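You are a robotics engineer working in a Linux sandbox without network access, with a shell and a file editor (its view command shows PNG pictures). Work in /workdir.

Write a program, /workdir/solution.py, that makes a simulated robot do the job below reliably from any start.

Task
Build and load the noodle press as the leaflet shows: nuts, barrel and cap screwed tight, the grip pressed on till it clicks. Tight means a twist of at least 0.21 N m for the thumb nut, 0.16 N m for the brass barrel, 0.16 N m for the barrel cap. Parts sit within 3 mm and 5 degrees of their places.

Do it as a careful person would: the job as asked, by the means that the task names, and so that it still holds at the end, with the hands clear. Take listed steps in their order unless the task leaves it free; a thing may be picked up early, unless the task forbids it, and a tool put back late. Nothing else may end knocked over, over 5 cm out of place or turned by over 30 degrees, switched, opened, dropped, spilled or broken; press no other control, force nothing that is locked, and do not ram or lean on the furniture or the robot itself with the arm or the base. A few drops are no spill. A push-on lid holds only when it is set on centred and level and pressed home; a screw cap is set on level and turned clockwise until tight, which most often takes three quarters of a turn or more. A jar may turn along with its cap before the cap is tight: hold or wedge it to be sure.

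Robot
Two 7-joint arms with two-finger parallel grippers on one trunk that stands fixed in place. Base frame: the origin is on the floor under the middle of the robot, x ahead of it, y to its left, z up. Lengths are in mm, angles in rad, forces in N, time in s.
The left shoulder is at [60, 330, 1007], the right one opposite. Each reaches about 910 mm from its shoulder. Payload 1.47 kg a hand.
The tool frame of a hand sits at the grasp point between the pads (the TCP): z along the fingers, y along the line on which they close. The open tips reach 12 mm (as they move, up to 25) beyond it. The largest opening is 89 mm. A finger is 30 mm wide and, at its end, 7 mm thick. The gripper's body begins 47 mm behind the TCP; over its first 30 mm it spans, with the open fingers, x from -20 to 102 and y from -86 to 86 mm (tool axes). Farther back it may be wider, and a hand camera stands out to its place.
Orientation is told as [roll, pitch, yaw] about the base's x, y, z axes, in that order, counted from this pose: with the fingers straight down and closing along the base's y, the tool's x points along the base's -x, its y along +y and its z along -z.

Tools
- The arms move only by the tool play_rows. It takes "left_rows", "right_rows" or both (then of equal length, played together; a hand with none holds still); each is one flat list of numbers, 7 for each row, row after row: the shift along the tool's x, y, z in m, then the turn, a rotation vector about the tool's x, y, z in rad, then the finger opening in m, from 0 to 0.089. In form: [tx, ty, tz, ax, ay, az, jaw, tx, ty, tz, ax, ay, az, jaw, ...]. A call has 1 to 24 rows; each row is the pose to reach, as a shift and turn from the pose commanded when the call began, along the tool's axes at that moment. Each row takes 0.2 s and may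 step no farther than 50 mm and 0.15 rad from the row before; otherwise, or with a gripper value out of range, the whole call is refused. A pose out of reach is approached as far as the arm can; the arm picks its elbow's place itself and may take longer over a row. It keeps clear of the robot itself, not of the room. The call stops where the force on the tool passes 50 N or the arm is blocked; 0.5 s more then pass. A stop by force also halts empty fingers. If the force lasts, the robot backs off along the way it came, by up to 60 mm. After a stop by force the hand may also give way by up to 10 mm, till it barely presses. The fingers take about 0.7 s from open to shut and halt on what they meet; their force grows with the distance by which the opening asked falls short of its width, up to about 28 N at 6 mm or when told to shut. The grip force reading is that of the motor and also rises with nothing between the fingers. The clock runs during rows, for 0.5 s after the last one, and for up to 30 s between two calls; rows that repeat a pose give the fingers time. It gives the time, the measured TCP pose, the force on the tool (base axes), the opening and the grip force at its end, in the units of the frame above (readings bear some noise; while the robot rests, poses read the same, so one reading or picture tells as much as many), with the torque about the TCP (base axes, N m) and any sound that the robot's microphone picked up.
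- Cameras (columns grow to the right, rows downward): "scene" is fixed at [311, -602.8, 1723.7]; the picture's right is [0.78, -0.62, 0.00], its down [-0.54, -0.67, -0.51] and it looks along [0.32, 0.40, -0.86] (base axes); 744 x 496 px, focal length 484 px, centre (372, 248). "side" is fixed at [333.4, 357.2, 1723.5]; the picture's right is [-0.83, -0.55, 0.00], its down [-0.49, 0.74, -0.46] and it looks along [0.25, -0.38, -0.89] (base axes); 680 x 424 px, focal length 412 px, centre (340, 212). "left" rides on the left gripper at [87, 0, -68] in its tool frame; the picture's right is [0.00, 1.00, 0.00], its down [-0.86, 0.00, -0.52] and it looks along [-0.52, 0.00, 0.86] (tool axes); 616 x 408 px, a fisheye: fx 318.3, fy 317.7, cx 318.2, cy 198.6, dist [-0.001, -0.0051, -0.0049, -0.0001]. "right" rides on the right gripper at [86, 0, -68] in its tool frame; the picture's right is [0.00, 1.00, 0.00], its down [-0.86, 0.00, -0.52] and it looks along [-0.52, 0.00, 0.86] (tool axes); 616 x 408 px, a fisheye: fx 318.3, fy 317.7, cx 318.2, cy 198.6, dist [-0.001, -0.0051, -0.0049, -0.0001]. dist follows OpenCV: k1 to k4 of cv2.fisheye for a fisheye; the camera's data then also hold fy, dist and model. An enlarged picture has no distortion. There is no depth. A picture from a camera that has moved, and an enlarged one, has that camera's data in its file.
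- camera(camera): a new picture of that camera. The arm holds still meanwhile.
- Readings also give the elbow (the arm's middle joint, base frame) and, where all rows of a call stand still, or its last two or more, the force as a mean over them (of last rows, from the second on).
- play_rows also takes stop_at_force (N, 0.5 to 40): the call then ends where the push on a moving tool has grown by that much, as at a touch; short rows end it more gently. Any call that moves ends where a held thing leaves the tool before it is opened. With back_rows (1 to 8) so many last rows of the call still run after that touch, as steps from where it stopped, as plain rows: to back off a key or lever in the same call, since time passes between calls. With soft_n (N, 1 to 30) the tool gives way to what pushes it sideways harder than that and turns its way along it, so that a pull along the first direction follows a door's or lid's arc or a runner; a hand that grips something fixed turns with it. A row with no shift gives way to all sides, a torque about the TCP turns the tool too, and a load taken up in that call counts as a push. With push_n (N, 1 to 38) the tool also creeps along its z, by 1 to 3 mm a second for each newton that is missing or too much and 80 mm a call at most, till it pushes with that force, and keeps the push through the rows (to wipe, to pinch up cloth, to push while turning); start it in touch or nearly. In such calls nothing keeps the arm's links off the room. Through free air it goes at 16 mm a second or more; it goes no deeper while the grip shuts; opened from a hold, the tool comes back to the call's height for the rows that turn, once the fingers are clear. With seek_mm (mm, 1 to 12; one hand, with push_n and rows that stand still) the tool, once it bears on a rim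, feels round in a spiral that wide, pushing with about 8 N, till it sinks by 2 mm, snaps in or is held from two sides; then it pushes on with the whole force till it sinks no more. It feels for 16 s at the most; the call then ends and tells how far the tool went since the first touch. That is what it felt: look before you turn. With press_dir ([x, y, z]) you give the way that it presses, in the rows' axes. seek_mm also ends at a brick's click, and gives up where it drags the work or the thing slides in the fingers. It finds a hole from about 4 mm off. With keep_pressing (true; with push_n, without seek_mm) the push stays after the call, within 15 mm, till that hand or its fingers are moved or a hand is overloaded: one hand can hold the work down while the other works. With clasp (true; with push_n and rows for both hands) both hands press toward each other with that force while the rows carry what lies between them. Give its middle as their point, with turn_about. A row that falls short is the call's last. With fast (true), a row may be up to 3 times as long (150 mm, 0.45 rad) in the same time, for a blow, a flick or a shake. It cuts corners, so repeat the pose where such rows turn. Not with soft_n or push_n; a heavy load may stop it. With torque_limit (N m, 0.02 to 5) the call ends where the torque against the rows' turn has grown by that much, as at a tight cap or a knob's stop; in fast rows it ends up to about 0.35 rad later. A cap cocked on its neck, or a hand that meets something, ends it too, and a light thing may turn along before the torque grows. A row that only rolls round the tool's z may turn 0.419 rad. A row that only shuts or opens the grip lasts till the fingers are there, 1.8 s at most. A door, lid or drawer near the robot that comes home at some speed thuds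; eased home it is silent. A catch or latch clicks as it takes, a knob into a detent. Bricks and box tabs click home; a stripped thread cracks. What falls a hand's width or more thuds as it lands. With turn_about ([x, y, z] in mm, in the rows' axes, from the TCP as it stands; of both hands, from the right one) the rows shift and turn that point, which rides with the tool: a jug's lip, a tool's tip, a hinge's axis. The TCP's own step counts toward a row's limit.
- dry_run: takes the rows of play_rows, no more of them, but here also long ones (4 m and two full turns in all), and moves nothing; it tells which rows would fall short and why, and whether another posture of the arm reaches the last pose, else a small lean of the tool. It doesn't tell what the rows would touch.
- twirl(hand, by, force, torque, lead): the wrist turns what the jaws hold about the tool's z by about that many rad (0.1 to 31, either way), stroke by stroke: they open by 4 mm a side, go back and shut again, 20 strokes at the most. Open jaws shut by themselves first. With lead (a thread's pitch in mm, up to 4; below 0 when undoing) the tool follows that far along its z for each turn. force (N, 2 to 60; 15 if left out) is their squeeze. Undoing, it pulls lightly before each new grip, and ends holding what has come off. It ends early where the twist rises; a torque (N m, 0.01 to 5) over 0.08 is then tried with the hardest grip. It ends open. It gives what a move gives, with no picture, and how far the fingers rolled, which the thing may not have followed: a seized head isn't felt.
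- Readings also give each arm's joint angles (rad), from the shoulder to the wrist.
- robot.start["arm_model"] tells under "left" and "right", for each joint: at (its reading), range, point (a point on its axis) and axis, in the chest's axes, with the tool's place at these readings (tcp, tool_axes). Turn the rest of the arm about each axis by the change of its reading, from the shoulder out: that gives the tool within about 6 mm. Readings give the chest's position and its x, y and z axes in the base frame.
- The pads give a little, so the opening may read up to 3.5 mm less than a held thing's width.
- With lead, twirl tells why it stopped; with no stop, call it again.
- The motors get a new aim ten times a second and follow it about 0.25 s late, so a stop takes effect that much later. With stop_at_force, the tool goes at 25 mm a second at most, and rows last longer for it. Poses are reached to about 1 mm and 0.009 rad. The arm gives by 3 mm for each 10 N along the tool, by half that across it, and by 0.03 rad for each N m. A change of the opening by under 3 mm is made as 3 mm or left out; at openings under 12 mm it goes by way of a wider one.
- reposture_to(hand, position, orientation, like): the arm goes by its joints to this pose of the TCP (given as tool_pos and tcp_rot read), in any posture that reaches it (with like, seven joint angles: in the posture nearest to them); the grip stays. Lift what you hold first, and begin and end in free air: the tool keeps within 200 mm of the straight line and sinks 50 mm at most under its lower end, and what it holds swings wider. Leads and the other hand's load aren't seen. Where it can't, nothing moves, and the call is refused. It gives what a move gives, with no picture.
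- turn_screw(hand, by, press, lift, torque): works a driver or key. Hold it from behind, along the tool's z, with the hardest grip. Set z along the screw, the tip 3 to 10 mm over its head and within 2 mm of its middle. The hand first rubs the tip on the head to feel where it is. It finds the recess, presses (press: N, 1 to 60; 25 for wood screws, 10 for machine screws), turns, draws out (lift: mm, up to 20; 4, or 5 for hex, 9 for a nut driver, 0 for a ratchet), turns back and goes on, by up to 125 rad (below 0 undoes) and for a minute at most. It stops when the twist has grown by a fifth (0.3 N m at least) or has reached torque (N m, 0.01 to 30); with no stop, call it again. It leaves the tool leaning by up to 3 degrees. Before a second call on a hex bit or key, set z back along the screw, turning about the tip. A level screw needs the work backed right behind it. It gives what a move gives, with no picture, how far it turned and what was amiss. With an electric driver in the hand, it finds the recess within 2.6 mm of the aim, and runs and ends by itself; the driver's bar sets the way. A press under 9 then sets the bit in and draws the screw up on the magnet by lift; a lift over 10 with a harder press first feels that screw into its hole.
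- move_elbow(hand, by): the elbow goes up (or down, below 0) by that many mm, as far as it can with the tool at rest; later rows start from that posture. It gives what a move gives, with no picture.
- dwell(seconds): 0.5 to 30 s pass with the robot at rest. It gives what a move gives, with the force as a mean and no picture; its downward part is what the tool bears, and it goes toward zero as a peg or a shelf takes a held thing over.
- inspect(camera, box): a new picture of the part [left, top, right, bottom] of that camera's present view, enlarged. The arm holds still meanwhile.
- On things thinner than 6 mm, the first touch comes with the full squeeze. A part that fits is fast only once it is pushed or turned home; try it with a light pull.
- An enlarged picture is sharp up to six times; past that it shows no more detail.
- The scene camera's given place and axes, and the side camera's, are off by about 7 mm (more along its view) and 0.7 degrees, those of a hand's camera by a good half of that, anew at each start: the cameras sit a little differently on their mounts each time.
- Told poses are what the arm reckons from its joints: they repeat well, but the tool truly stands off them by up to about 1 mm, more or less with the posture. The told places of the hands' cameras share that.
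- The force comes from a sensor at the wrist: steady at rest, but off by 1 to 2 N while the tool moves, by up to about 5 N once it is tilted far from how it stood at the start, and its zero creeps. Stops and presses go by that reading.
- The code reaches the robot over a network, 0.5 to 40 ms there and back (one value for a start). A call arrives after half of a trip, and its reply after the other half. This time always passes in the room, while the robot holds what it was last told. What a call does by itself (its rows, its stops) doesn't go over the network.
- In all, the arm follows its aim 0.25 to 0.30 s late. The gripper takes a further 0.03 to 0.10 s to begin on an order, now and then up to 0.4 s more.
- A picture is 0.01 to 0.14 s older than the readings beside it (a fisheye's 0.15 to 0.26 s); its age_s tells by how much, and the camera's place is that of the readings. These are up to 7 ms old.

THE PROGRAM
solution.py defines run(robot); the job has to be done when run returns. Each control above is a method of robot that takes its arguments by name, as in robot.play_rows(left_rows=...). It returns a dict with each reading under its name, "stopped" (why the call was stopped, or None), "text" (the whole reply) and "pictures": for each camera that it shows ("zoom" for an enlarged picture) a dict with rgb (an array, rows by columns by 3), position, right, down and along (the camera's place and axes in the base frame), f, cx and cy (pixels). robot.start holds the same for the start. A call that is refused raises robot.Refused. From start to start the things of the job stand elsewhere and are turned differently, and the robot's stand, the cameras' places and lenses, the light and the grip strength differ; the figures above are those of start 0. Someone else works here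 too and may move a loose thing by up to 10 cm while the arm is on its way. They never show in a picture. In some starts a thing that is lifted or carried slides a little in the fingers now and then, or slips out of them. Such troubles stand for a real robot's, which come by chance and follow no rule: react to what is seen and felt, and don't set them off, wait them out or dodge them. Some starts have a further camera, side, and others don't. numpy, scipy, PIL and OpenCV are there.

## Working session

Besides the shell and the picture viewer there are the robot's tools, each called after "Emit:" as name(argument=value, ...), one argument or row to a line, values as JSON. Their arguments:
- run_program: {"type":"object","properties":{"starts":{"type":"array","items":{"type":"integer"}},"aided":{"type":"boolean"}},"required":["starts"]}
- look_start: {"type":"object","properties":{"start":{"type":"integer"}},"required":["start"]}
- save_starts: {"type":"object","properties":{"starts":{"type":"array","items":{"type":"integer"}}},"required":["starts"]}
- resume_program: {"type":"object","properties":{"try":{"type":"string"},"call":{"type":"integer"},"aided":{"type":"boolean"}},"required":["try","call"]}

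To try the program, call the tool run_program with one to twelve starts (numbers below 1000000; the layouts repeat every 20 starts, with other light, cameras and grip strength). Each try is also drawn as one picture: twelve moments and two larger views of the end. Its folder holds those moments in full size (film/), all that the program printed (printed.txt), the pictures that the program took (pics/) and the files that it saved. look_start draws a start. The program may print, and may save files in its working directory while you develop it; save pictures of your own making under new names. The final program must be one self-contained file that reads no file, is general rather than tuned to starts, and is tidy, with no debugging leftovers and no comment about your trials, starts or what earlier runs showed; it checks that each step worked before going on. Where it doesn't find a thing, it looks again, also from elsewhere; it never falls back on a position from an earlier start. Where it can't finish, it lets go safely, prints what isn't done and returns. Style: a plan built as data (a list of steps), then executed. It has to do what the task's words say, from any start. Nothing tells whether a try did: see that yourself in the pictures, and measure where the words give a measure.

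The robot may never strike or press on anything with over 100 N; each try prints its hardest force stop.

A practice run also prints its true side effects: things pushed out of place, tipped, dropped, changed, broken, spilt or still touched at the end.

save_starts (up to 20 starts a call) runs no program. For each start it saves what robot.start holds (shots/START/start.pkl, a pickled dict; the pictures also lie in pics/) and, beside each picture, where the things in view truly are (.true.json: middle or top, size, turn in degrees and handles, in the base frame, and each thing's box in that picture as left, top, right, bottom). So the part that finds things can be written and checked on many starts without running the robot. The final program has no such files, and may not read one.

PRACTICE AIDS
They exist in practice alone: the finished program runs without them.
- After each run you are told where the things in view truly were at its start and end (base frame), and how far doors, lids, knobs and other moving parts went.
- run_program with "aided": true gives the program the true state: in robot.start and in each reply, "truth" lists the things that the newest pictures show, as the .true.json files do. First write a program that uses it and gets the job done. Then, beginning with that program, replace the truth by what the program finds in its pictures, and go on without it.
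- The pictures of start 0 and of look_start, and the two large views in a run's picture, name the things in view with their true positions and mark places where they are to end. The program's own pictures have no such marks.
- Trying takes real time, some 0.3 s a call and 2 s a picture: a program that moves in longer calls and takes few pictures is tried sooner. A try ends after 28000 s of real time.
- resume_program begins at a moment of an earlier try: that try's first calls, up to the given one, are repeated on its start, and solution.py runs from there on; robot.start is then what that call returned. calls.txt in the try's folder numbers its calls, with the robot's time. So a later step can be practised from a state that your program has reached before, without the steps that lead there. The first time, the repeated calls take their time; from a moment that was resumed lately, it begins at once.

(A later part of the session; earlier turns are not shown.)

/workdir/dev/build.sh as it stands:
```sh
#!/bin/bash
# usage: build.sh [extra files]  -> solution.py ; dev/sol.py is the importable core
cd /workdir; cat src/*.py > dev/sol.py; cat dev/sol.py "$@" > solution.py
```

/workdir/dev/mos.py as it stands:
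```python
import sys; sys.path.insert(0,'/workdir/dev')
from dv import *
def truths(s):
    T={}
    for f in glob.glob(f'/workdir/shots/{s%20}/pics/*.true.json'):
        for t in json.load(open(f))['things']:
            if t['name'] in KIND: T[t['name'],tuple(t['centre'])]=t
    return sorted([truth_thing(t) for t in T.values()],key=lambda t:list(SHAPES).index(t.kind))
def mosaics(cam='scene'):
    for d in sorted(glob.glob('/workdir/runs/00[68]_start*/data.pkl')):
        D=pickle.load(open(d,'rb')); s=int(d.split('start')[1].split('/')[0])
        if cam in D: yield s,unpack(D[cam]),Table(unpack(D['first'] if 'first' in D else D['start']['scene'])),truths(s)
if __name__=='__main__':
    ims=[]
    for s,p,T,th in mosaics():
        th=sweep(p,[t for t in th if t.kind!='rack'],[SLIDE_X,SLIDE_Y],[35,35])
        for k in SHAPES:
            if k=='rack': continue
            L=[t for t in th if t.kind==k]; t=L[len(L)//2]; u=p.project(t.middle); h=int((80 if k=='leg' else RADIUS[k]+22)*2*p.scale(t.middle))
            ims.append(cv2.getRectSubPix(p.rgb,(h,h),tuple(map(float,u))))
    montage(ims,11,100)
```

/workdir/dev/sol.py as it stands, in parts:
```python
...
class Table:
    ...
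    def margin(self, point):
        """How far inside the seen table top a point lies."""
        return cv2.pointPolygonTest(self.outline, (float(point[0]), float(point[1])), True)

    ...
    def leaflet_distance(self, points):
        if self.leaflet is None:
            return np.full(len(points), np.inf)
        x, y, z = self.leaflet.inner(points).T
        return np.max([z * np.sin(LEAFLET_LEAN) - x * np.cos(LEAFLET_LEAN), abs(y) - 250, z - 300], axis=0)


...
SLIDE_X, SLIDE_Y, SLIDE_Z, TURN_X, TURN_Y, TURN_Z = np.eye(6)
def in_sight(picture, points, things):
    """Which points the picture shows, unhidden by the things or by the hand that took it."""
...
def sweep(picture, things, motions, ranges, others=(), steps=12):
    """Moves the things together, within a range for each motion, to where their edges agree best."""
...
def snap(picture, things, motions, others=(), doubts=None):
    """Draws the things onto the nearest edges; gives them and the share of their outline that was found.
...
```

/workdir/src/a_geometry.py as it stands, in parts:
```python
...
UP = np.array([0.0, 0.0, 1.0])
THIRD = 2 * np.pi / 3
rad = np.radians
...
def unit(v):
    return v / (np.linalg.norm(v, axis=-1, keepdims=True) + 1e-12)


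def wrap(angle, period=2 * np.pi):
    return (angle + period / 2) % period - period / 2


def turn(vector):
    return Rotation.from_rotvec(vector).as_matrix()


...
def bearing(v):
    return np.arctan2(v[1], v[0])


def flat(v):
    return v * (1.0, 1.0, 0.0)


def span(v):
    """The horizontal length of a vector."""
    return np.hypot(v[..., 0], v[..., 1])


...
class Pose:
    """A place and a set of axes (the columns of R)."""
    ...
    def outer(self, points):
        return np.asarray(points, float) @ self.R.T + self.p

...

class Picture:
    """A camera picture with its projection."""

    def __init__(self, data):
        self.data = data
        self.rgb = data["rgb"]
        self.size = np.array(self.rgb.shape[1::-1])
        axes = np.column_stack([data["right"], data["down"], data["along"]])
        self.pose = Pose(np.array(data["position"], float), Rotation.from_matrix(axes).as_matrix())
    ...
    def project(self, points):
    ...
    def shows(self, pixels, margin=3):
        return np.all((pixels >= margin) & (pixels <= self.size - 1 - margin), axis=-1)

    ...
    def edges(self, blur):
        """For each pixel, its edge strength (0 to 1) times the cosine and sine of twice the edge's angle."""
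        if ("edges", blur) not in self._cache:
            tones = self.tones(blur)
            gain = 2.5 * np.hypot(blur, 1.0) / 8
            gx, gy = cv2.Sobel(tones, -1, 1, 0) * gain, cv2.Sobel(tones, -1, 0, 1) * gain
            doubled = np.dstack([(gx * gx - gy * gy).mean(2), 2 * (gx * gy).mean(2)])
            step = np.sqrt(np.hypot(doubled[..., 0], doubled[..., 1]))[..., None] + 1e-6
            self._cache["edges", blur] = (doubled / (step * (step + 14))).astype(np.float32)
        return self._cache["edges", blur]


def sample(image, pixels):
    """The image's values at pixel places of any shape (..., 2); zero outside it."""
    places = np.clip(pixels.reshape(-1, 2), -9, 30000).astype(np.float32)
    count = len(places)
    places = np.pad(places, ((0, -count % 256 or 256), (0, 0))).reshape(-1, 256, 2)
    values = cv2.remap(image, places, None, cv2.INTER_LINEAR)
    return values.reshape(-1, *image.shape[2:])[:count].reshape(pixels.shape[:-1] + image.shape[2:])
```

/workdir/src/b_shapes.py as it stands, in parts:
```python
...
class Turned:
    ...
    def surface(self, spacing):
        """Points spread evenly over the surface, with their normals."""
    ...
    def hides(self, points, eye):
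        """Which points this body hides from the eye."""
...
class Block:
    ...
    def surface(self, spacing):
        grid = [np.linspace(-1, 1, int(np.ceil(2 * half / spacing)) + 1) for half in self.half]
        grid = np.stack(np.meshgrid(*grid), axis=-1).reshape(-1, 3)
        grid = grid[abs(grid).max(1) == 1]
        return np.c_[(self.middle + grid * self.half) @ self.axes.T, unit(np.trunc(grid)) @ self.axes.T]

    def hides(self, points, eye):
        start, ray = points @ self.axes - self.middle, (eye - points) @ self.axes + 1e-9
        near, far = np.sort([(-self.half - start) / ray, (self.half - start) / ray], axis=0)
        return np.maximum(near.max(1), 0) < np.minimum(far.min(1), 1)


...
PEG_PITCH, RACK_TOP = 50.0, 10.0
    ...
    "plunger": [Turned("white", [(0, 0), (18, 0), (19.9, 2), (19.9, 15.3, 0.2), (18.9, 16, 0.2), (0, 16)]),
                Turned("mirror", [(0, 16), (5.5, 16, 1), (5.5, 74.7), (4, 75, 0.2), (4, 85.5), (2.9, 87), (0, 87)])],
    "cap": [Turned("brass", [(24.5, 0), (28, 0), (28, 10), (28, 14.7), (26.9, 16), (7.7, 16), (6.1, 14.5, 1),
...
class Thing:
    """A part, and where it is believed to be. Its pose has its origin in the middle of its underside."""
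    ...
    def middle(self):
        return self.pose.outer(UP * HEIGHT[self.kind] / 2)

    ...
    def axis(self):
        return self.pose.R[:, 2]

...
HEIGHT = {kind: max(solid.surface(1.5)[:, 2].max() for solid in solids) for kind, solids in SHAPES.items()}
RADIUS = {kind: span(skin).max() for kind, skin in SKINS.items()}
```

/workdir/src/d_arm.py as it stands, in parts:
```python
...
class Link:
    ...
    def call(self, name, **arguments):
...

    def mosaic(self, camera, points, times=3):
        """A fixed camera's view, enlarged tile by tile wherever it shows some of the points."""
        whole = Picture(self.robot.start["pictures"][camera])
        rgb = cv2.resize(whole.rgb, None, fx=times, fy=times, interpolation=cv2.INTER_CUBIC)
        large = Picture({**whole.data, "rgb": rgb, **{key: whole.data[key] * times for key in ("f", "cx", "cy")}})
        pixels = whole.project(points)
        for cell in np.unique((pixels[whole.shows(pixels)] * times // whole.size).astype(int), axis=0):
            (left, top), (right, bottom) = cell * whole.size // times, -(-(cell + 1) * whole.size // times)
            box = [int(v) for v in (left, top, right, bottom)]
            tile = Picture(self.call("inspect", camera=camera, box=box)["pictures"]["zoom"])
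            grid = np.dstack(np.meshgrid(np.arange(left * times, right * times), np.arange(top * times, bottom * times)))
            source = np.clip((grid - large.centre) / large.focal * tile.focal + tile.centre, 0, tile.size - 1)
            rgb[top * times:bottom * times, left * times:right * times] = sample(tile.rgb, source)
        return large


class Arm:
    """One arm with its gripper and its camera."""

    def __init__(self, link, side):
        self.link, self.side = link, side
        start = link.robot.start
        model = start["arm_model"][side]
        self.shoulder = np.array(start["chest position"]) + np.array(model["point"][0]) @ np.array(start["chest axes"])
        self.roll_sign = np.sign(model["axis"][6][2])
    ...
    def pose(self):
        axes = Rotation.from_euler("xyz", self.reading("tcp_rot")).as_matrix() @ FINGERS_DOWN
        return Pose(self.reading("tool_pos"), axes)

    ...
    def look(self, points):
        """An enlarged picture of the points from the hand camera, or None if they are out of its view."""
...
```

```bash
cd /workdir; python - <<'E'
s=open('src/a_geometry.py').read()
s=s.replace('''        return self._cache["edges", blur]

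''','''        return self._cache["edges", blur]

    def coloured(self, colour):
        """1 where the picture has this colour, else 0."""
        if "hues" not in self._cache:
            r, g, b = np.moveaxis(np.log(cv2.GaussianBlur(self.rgb.astype(np.float32), (0, 0), 1.0) + 8), -1, 0)
            table = (r - g < -0.25) & (g > 3.8)
            self._cache["hues"] = np.dstack([r - g, g - b, g - np.median(g[table] if table.mean() > 0.03 else g)])
        if colour not in self._cache:
            low, high = np.transpose(COLOURS[colour]).astype(float)
            self._cache[colour] = (cv2.inRange(self._cache["hues"], low, high) > 0).astype(np.float32)
        return self._cache[colour]

''')
s=s.replace('''class Picture:''','''# The ranges of log(red / green), log(green / blue) and log(green / the table's green).
COLOURS = {
    "table": ((-9, -0.2), (-0.4, 0.2), (-1.4, 9)),
    "red": ((0.55, 9), (-0.25, 0.25), (-9, 9)),
    "brown": ((0.1, 0.62), (-0.08, 0.46), (-9, 0.15)),
    "brass": ((-0.25, 0.7), (0.3, 9), (-9, 9)),
    "dough": ((0.0, 0.45), (0.3, 9), (-0.6, 9)),
    "wood": ((0.0, 0.36), (0.1, 0.5), (-0.55, 9)),
    "white": ((-0.22, 0.15), (-0.15, 0.15), (-0.45, 9)),
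    "steel": ((-0.24, 0.2), (-0.2, 0.12), (-0.65, 9)),
    "black": ((-0.33, 0.12), (-0.28, 0.1), (-9, -0.35)),
}


class Picture:''')
open('src/a_geometry.py','w').write(s)
s=open('src/d_arm.py').read()
a=s.index('    def mosaic('); b=s.index('class Arm:')
s=s[:a]+'''    def view(self, camera):
        return Picture(self.call("camera", camera=camera)["pictures"][camera])

    def mosaic(self, camera, points, times=3):
        """A fixed camera's view, enlarged tile by tile wherever it shows some of the points."""
        whole = self.view(camera)
        rgb = cv2.resize(whole.rgb, None, fx=times, fy=times, interpolation=cv2.INTER_CUBIC)
        large = Picture({**whole.data, "rgb": rgb, **{key: whole.data[key] * times for key in ("f", "cx", "cy")}})
        pixels = whole.project(points)
        for cell in np.unique((pixels[whole.shows(pixels)] * times // whole.size).astype(int), axis=0):
            (left, top), (right, bottom) = cell * whole.size // times, -(-(cell + 1) * whole.size // times)
            box = [int(v) for v in (left, top, right, bottom)]
            tile = Picture(self.call("inspect", camera=camera, box=box)["pictures"]["zoom"])
            grid = np.dstack(np.meshgrid(np.arange(left * times, right * times), np.arange(top * times, bottom * times)))
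            source = np.clip((grid - large.centre) / large.focal * tile.focal + tile.centre, 0, tile.size - 1)
            coarse = rgb[top * times:bottom * times, left * times:right * times]
            coarse[:] = exposed_like(sample(tile.rgb, source), coarse)
        return large


'''+s[b:]
open('src/d_arm.py','w').write(s)
s=open('src/a_geometry.py').read()
s+='''def exposed_like(sharp, coarse):
    """The sharp picture with the exposure of the coarse one, which also fills in where the sharp one is washed out."""
    sharp, coarse = sharp.astype(np.float32), coarse.astype(np.float32)
    usable = cv2.GaussianBlur((sharp.max(2) < 250).astype(np.float32), (0, 0), 2)[..., None]
    gain = (cv2.blur(coarse * usable, (91, 91)) + 1) / (cv2.blur(sharp * usable, (91, 91)) + 1)
    return np.clip(usable * sharp * gain + (1 - usable) * coarse, 0, 255)


'''
open('src/a_geometry.py','w').write(s)
s=open('src/b_shapes.py').read()
s=s.replace("(2.9, 87), (0, 87)])]","(2.9, 87), (0, 87)],\n                       weight=2)]")
open('src/b_shapes.py','w').write(s)
E
cat > src/f_find.py <<'E'
# ---------------------------------------------------------------- finding things

MAIN_COLOUR = {"base": "red", "yoke": "red", "rack": "wood", "cup": "white", "barrel": "brass", "cap": "brass",
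               "dough": "dough", "plunger": "white", "die": "steel", "grip": "brown", "nut": "black", "leg": "steel"}
SYMMETRY = {"base": THIRD, "yoke": THIRD, "rack": np.pi}
# How things rest on their side: the tilt of their axis and the height of their middle.
ON_SIDE = {"barrel": (rad(94), 26.5)}
PEGS = [Pose(np.array([k * PEG_PITCH, 0, RACK_TOP])) for k in (-1, 0, 1)]


def upright(thing):
    return thing.axis[2] > 0.9


def turnable(thing):
    """Whether a turn about the vertical changes the thing's look."""
    return thing.kind in SYMMETRY or abs(thing.axis[2]) < 0.9


def resting(kind, place, yaw=0.0, on_side=False):
    """A thing at rest with its middle over a place."""
    tilt, height = ON_SIDE[kind] if on_side else (0.0, HEIGHT[kind] / 2)
    R = turn(UP * yaw) @ turn([0, tilt, 0])
    return Thing(kind, Pose(place + UP * height - R[:, 2] * HEIGHT[kind] / 2, R))


def colour_share(picture, thing, others=()):
    """How much of a thing's surface shows in the right colour, and how much of it is in sight at all."""
    right, facing = [], 0
    for solid in thing.solids:
        if solid.colour in COLOURS:
            skin = solid.surface(2.5 if thing.kind == "leg" else RADIUS[thing.kind] / 8 + 1)
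            points, normals = thing.pose.outer(skin[:, :3] + 0.3 * skin[:, 3:]), skin[:, 3:] @ thing.pose.R.T
            points = points[np.sum(normals * unit(picture.pose.p - points), axis=1) > 0.3]
            points = points[~thing.hides(points, picture.pose.p)]
            facing += len(points)
            pixels = picture.project(points[in_sight(picture, points, others)])
            glare = sample(picture.rgb, pixels).min(-1) > 235
            right.extend(np.maximum(sample(picture.coloured(solid.colour), pixels), 0.7 * glare))
    return (np.mean(right) if right else 0.0), len(right) / max(facing, 1)


def match(picture, things, reach, swing=0.2, others=()):
    """Fits resting things near where they are believed to be; the first one's score tells how well."""
    motions = [SLIDE_X, SLIDE_Y] + [TURN_Z] * turnable(things[0])
    things = sweep(picture, things, motions, [reach, reach, swing][:len(motions)], others, 20 - 5 * len(motions))
    things, found = snap(picture, things, motions, others)
    colour, seen = colour_share(picture, things[0], others)
    things[0].score = found * min(colour / 0.7, 1.0) * min(seen / 0.5, 1.0)
    return things


def likely_places(picture, kind, places, others):
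    """Where on a grid of places there are patches of a kind's colour and size, the likeliest first."""
    cell = span(places[0, 1] - places[0, 0])
    middles = places + UP * min(HEIGHT[kind] * 0.7, 25 if kind in ("cup", "barrel", "dough", "grip") else 11)
    cover = sample(picture.coloured(MAIN_COLOUR[kind]), picture.project(middles))
    cover[cover > 0] *= in_sight(picture, middles[cover > 0], others)
    size = min(RADIUS[kind] * 0.5, 25 if kind == "rack" else 45) / cell
    patch = cv2.GaussianBlur(cover, (0, 0), size) - 0.8 * cv2.GaussianBlur(cover, (0, 0), 2 * size)
    peaks = (patch > 0.04) & (patch == ndimage.maximum_filter(patch, int(2 * size) + 3))
    return places[peaks][np.argsort(-patch[peaks])]


def spot(picture, kind, places, allowed, others, tries):
    """Things of a kind that a picture may show, the best fit first."""
    found = []
    for place in [place for place in likely_places(picture, kind, places, others) if allowed(place)][:tries]:
        guesses = [resting(kind, place, yaw) for yaw in np.arange(0, SYMMETRY.get(kind, 0.1), rad(30))]
        guesses += [resting(kind, place, yaw, True) for yaw in np.arange(0, 2 * np.pi, rad(30)) if kind in ON_SIDE]
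        best = max((match(picture, [guess], 8 + RADIUS[kind] / 4, rad(17), others)[0] for guess in guesses),
                   key=lambda thing: thing.score)
        found.append(match(picture, [best], 5, 0.1, others)[0])
    return sorted(found, key=lambda thing: -thing.score)


E
dev/build.sh; cat > dev/det.py <<'E'
import sys; sys.path.insert(0,'/workdir/dev')
from mos import *
R={k:([],[]) for k in MAIN_COLOUR}
for cam in sys.argv[1:]:
  for s,p,T,th in mosaics(cam):
    t0=time.time(); legs=[t for t in th if t.kind=='leg']
    th=[t for t in th if t.kind!='rack']+[Thing('rack',Pose(flat(sum(l.pose.p for l in legs)/3)+UP*740,turn(UP*bearing(legs[0].pose.p-legs[1].pose.p))))]
    th=sweep(p,th,[SLIDE_X,SLIDE_Y],[35,35])
    places=T.place(*np.meshgrid(np.arange(-60,560,4),np.arange(T.ends[0]-60,T.ends[1]+60,4)))
    ok=lambda P:T.margin(P)>-10 and T.leaflet_distance(P[None])[0]>0
    known=[]; msg=''
    for k in MAIN_COLOUR:
        if k=='leg':
            rack=[t for t in known if t.kind=='rack']
            F=[match(p,[Thing('leg',rack[0].pose@g)],4,0,known)[0] for g in PEGS] if rack else []
        else: F=spot(p,k,places,ok,known,7 if k=='nut' else 3)
        n=0
        for f in F:
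            e=min(span(f.middle-t.middle) for t in th if t.kind==k)
            if e<15 and not any(span(f.middle-t.middle)<10 and t.kind==k for t in known):
                known.append(f); R[k][0].append((round(f.score,2),s)); n+=1
                if k in SYMMETRY:
                    a=np.degrees(wrap(bearing(f.pose.R[:,0])-bearing([t for t in th if t.kind==k][0].pose.R[:,0]),SYMMETRY[k]))
                    if abs(a)>4: msg+=f' {k} yaw {a:.0f}'
            elif e>15: R[k][1].append((round(f.score,2),s,min(th,key=lambda t:span(t.middle-f.middle)).kind[:3]))
        if n<sum(t.kind==k for t in th): msg+=' miss '+k
    if msg: print(cam,s,round(time.time()-t0,1),msg)
for k,(a,b) in R.items(): print(k,sorted(a)[:5],'|',sorted(b)[::-1][:4])
E
time python dev/det.py scene side
```

```text
Traceback (most recent call last):
  File "/workdir/dev/det.py", line 16, in <module>
    else: F=spot(p,k,places,ok,known,7 if k=='nut' else 3)
            ~~~~^^^^^^^^^^^^^^^^^^^^^^^^^^^^^^^^^^^^^^^^^^
  File "/workdir/dev/sol.py", line 872, in spot
    best = max((match(picture, [guess], 8 + RADIUS[kind] / 4, rad(17), others)[0] for guess in guesses),
  File "/workdir/dev/sol.py", line 872, in <genexpr>
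    best = max((match(picture, [guess], 8 + RADIUS[kind] / 4, rad(17), others)[0] for guess in guesses),
                ~~~~~^^^^^^^^^^^^^^^^^^^^^^^^^^^^^^^^^^^^^^^^^^^^^^^^^^^^^^^^^
  File "/workdir/dev/sol.py", line 846, in match
    motions = [SLIDE_X, SLIDE_Y] + [TURN_Z] * turnable(things[0])
                                   ~~~~~~~~~^~~~~~~~~~~~~~~~~~~~~
TypeError: can't multiply sequence by non-int of type 'numpy.bool'

real	0m7.435s
user	0m9.175s
sys	0m1.484s
```

```bash
cd /workdir; sed -i 's/motions = \[SLIDE_X, SLIDE_Y\] + \[TURN_Z\] \* turnable(things\[0\])/motions = [SLIDE_X, SLIDE_Y, TURN_Z] if turnable(things[0]) else [SLIDE_X, SLIDE_Y]/' src/f_find.py; dev/build.sh; export OMP_NUM_THREADS=1 OPENBLAS_NUM_THREADS=1; (time python dev/det.py scene >/tmp/o1 2>&1) 2>/tmp/t1 & python dev/det.py side >/tmp/o2 2>&1; wait; cat /tmp/o1 /tmp/t1 /tmp/o2
```

```text
scene 21 13.2  miss cap
scene 24 12.8  miss cap
scene 41 12.5  miss cap
scene 46 11.4  miss cap miss die
scene 48 11.9  miss cap miss plunger miss nut
scene 49 12.2  miss barrel miss cap miss die miss grip
base [(0.4, 43), (0.44, 45), (0.45, 31), (0.47, 46), (0.48, 48)] | [(0.05, 45, 'yok'), (0.05, 40, 'yok'), (0.04, 49, 'yok'), (0.04, 46, 'yok')]
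yoke [(0.52, 31), (0.66, 21), (0.66, 48), (0.69, 43), (0.69, 49)] | [(0.05, 49, 'bas'), (0.03, 43, 'bas'), (0.02, 42, 'bas'), (0.02, 40, 'bas')]
rack [(0.46, 43), (0.56, 48), (0.61, 47), (0.62, 31), (0.66, 45)] | [(0.12, 21, 'cap'), (0.11, 41, 'cap'), (0.08, 49, 'cup'), (0.07, 29, 'bar')]
cup [(0.58, 42), (0.59, 45), (0.62, 31), (0.62, 43), (0.63, 21)] | [(0.28, 43, 'nut'), (0.18, 44, 'cup'), (0.12, 41, 'yok'), (0.11, 21, 'gri')]
barrel [(0.55, 43), (0.58, 31), (0.6, 48), (0.65, 42), (0.67, 47)] | [(0.29, 40, 'cap'), (0.25, 29, 'cap'), (0.24, 31, 'cap'), (0.23, 45, 'cap')]
cap [(0.75, 44), (0.81, 29), (0.82, 42), (0.82, 47), (0.83, 31)] | [(0.73, 49, 'cap'), (0.58, 48, 'cap'), (0.33, 47, 'bar'), (0.32, 46, 'leg')]
dough [(0.63, 49), (0.72, 42), (0.74, 31), (0.74, 45), (0.87, 43)] | [(0.48, 49, 'gri'), (0.41, 48, 'cap'), (0.38, 29, 'bar'), (0.33, 47, 'cap')]
plunger [(0.51, 47), (0.65, 40), (0.67, 44), (0.68, 45), (0.7, 24)] | [(0.49, 48, 'plu'), (0.24, 44, 'die'), (0.24, 40, 'die'), (0.23, 31, 'die')]
die [(0.61, 48), (0.64, 31), (0.66, 28), (0.68, 29), (0.69, 21)] | [(0.57, 48, 'plu'), (0.52, 49, 'die'), (0.43, 46, 'leg'), (0.42, 24, 'cup')]
grip [(0.66, 43), (0.69, 48), (0.79, 41), (0.8, 42), (0.81, 40)] | [(0.92, 49, 'gri'), (0.36, 40, 'rac'), (0.34, 46, 'rac'), (0.31, 49, 'leg')]
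nut [(0.66, 29), (0.66, 31), (0.66, 49), (0.69, 41), (0.7, 43)] | [(0.57, 48, 'yok'), (0.49, 29, 'yok'), (0.43, 21, 'yok'), (0.41, 31, 'yok')]
leg [(0.59, 47), (0.61, 29), (0.62, 47), (0.63, 45), (0.63, 47)] | []

real	3m7.716s
user	2m56.689s
sys	0m10.996s
side 41 10.8  miss nut
side 44 10.4  miss barrel
base [(0.27, 42), (0.51, 41), (0.56, 46), (0.58, 45), (0.61, 43)] | [(0.05, 49, 'yok'), (0.04, 48, 'yok'), (0.04, 44, 'yok'), (0.04, 40, 'yok')]
yoke [(0.74, 46), (0.75, 43), (0.77, 41), (0.77, 42), (0.77, 49)] | [(0.02, 41, 'bas')]
rack [(0.64, 49), (0.67, 46), (0.72, 41), (0.75, 47), (0.8, 45)] | [(0.09, 46, 'gri'), (0.08, 42, 'dou'), (0.06, 49, 'bar'), (0.06, 42, 'cap')]
cup [(0.65, 43), (0.66, 41), (0.71, 42), (0.71, 44), (0.71, 49)] | [(0.27, 45, 'cup'), (0.26, 46, 'yok'), (0.16, 46, 'dou'), (0.14, 42, 'dou')]
barrel [(0.38, 43), (0.62, 49), (0.67, 46), (0.69, 41), (0.73, 40)] | [(0.32, 40, 'dou'), (0.26, 47, 'cap'), (0.26, 43, 'cap'), (0.24, 40, 'dou')]
cap [(0.77, 49), (0.78, 48), (0.79, 42), (0.81, 40), (0.82, 41)] | [(0.34, 46, 'bar'), (0.27, 40, 'dou'), (0.24, 46, 'dou'), (0.23, 49, 'leg')]
dough [(0.85, 47), (0.88, 41), (0.88, 43), (0.9, 42), (0.9, 49)] | [(0.47, 49, 'bar'), (0.43, 44, 'leg'), (0.39, 44, 'rac'), (0.35, 40, 'cap')]
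plunger [(0.7, 41), (0.7, 46), (0.73, 49), (0.75, 44), (0.77, 43)] | [(0.33, 47, 'die'), (0.23, 42, 'die'), (0.23, 40, 'die'), (0.22, 46, 'die')]
die [(0.67, 41), (0.67, 45), (0.7, 47), (0.7, 49), (0.72, 42)] | [(0.38, 40, 'cup'), (0.37, 46, 'cup'), (0.36, 49, 'cup'), (0.33, 47, 'cup')]
grip [(0.76, 42), (0.81, 46), (0.83, 41), (0.83, 44), (0.84, 49)] | [(0.42, 46, 'leg'), (0.39, 46, 'leg'), (0.31, 44, 'nut'), (0.31, 44, 'leg')]
nut [(0.69, 41), (0.74, 43), (0.74, 49), (0.74, 49), (0.79, 47)] | [(0.56, 44, 'yok'), (0.55, 49, 'yok'), (0.54, 48, 'yok'), (0.51, 40, 'yok')]
leg [(0.04, 41), (0.16, 41), (0.62, 44), (0.65, 49), (0.66, 48)] | []
```

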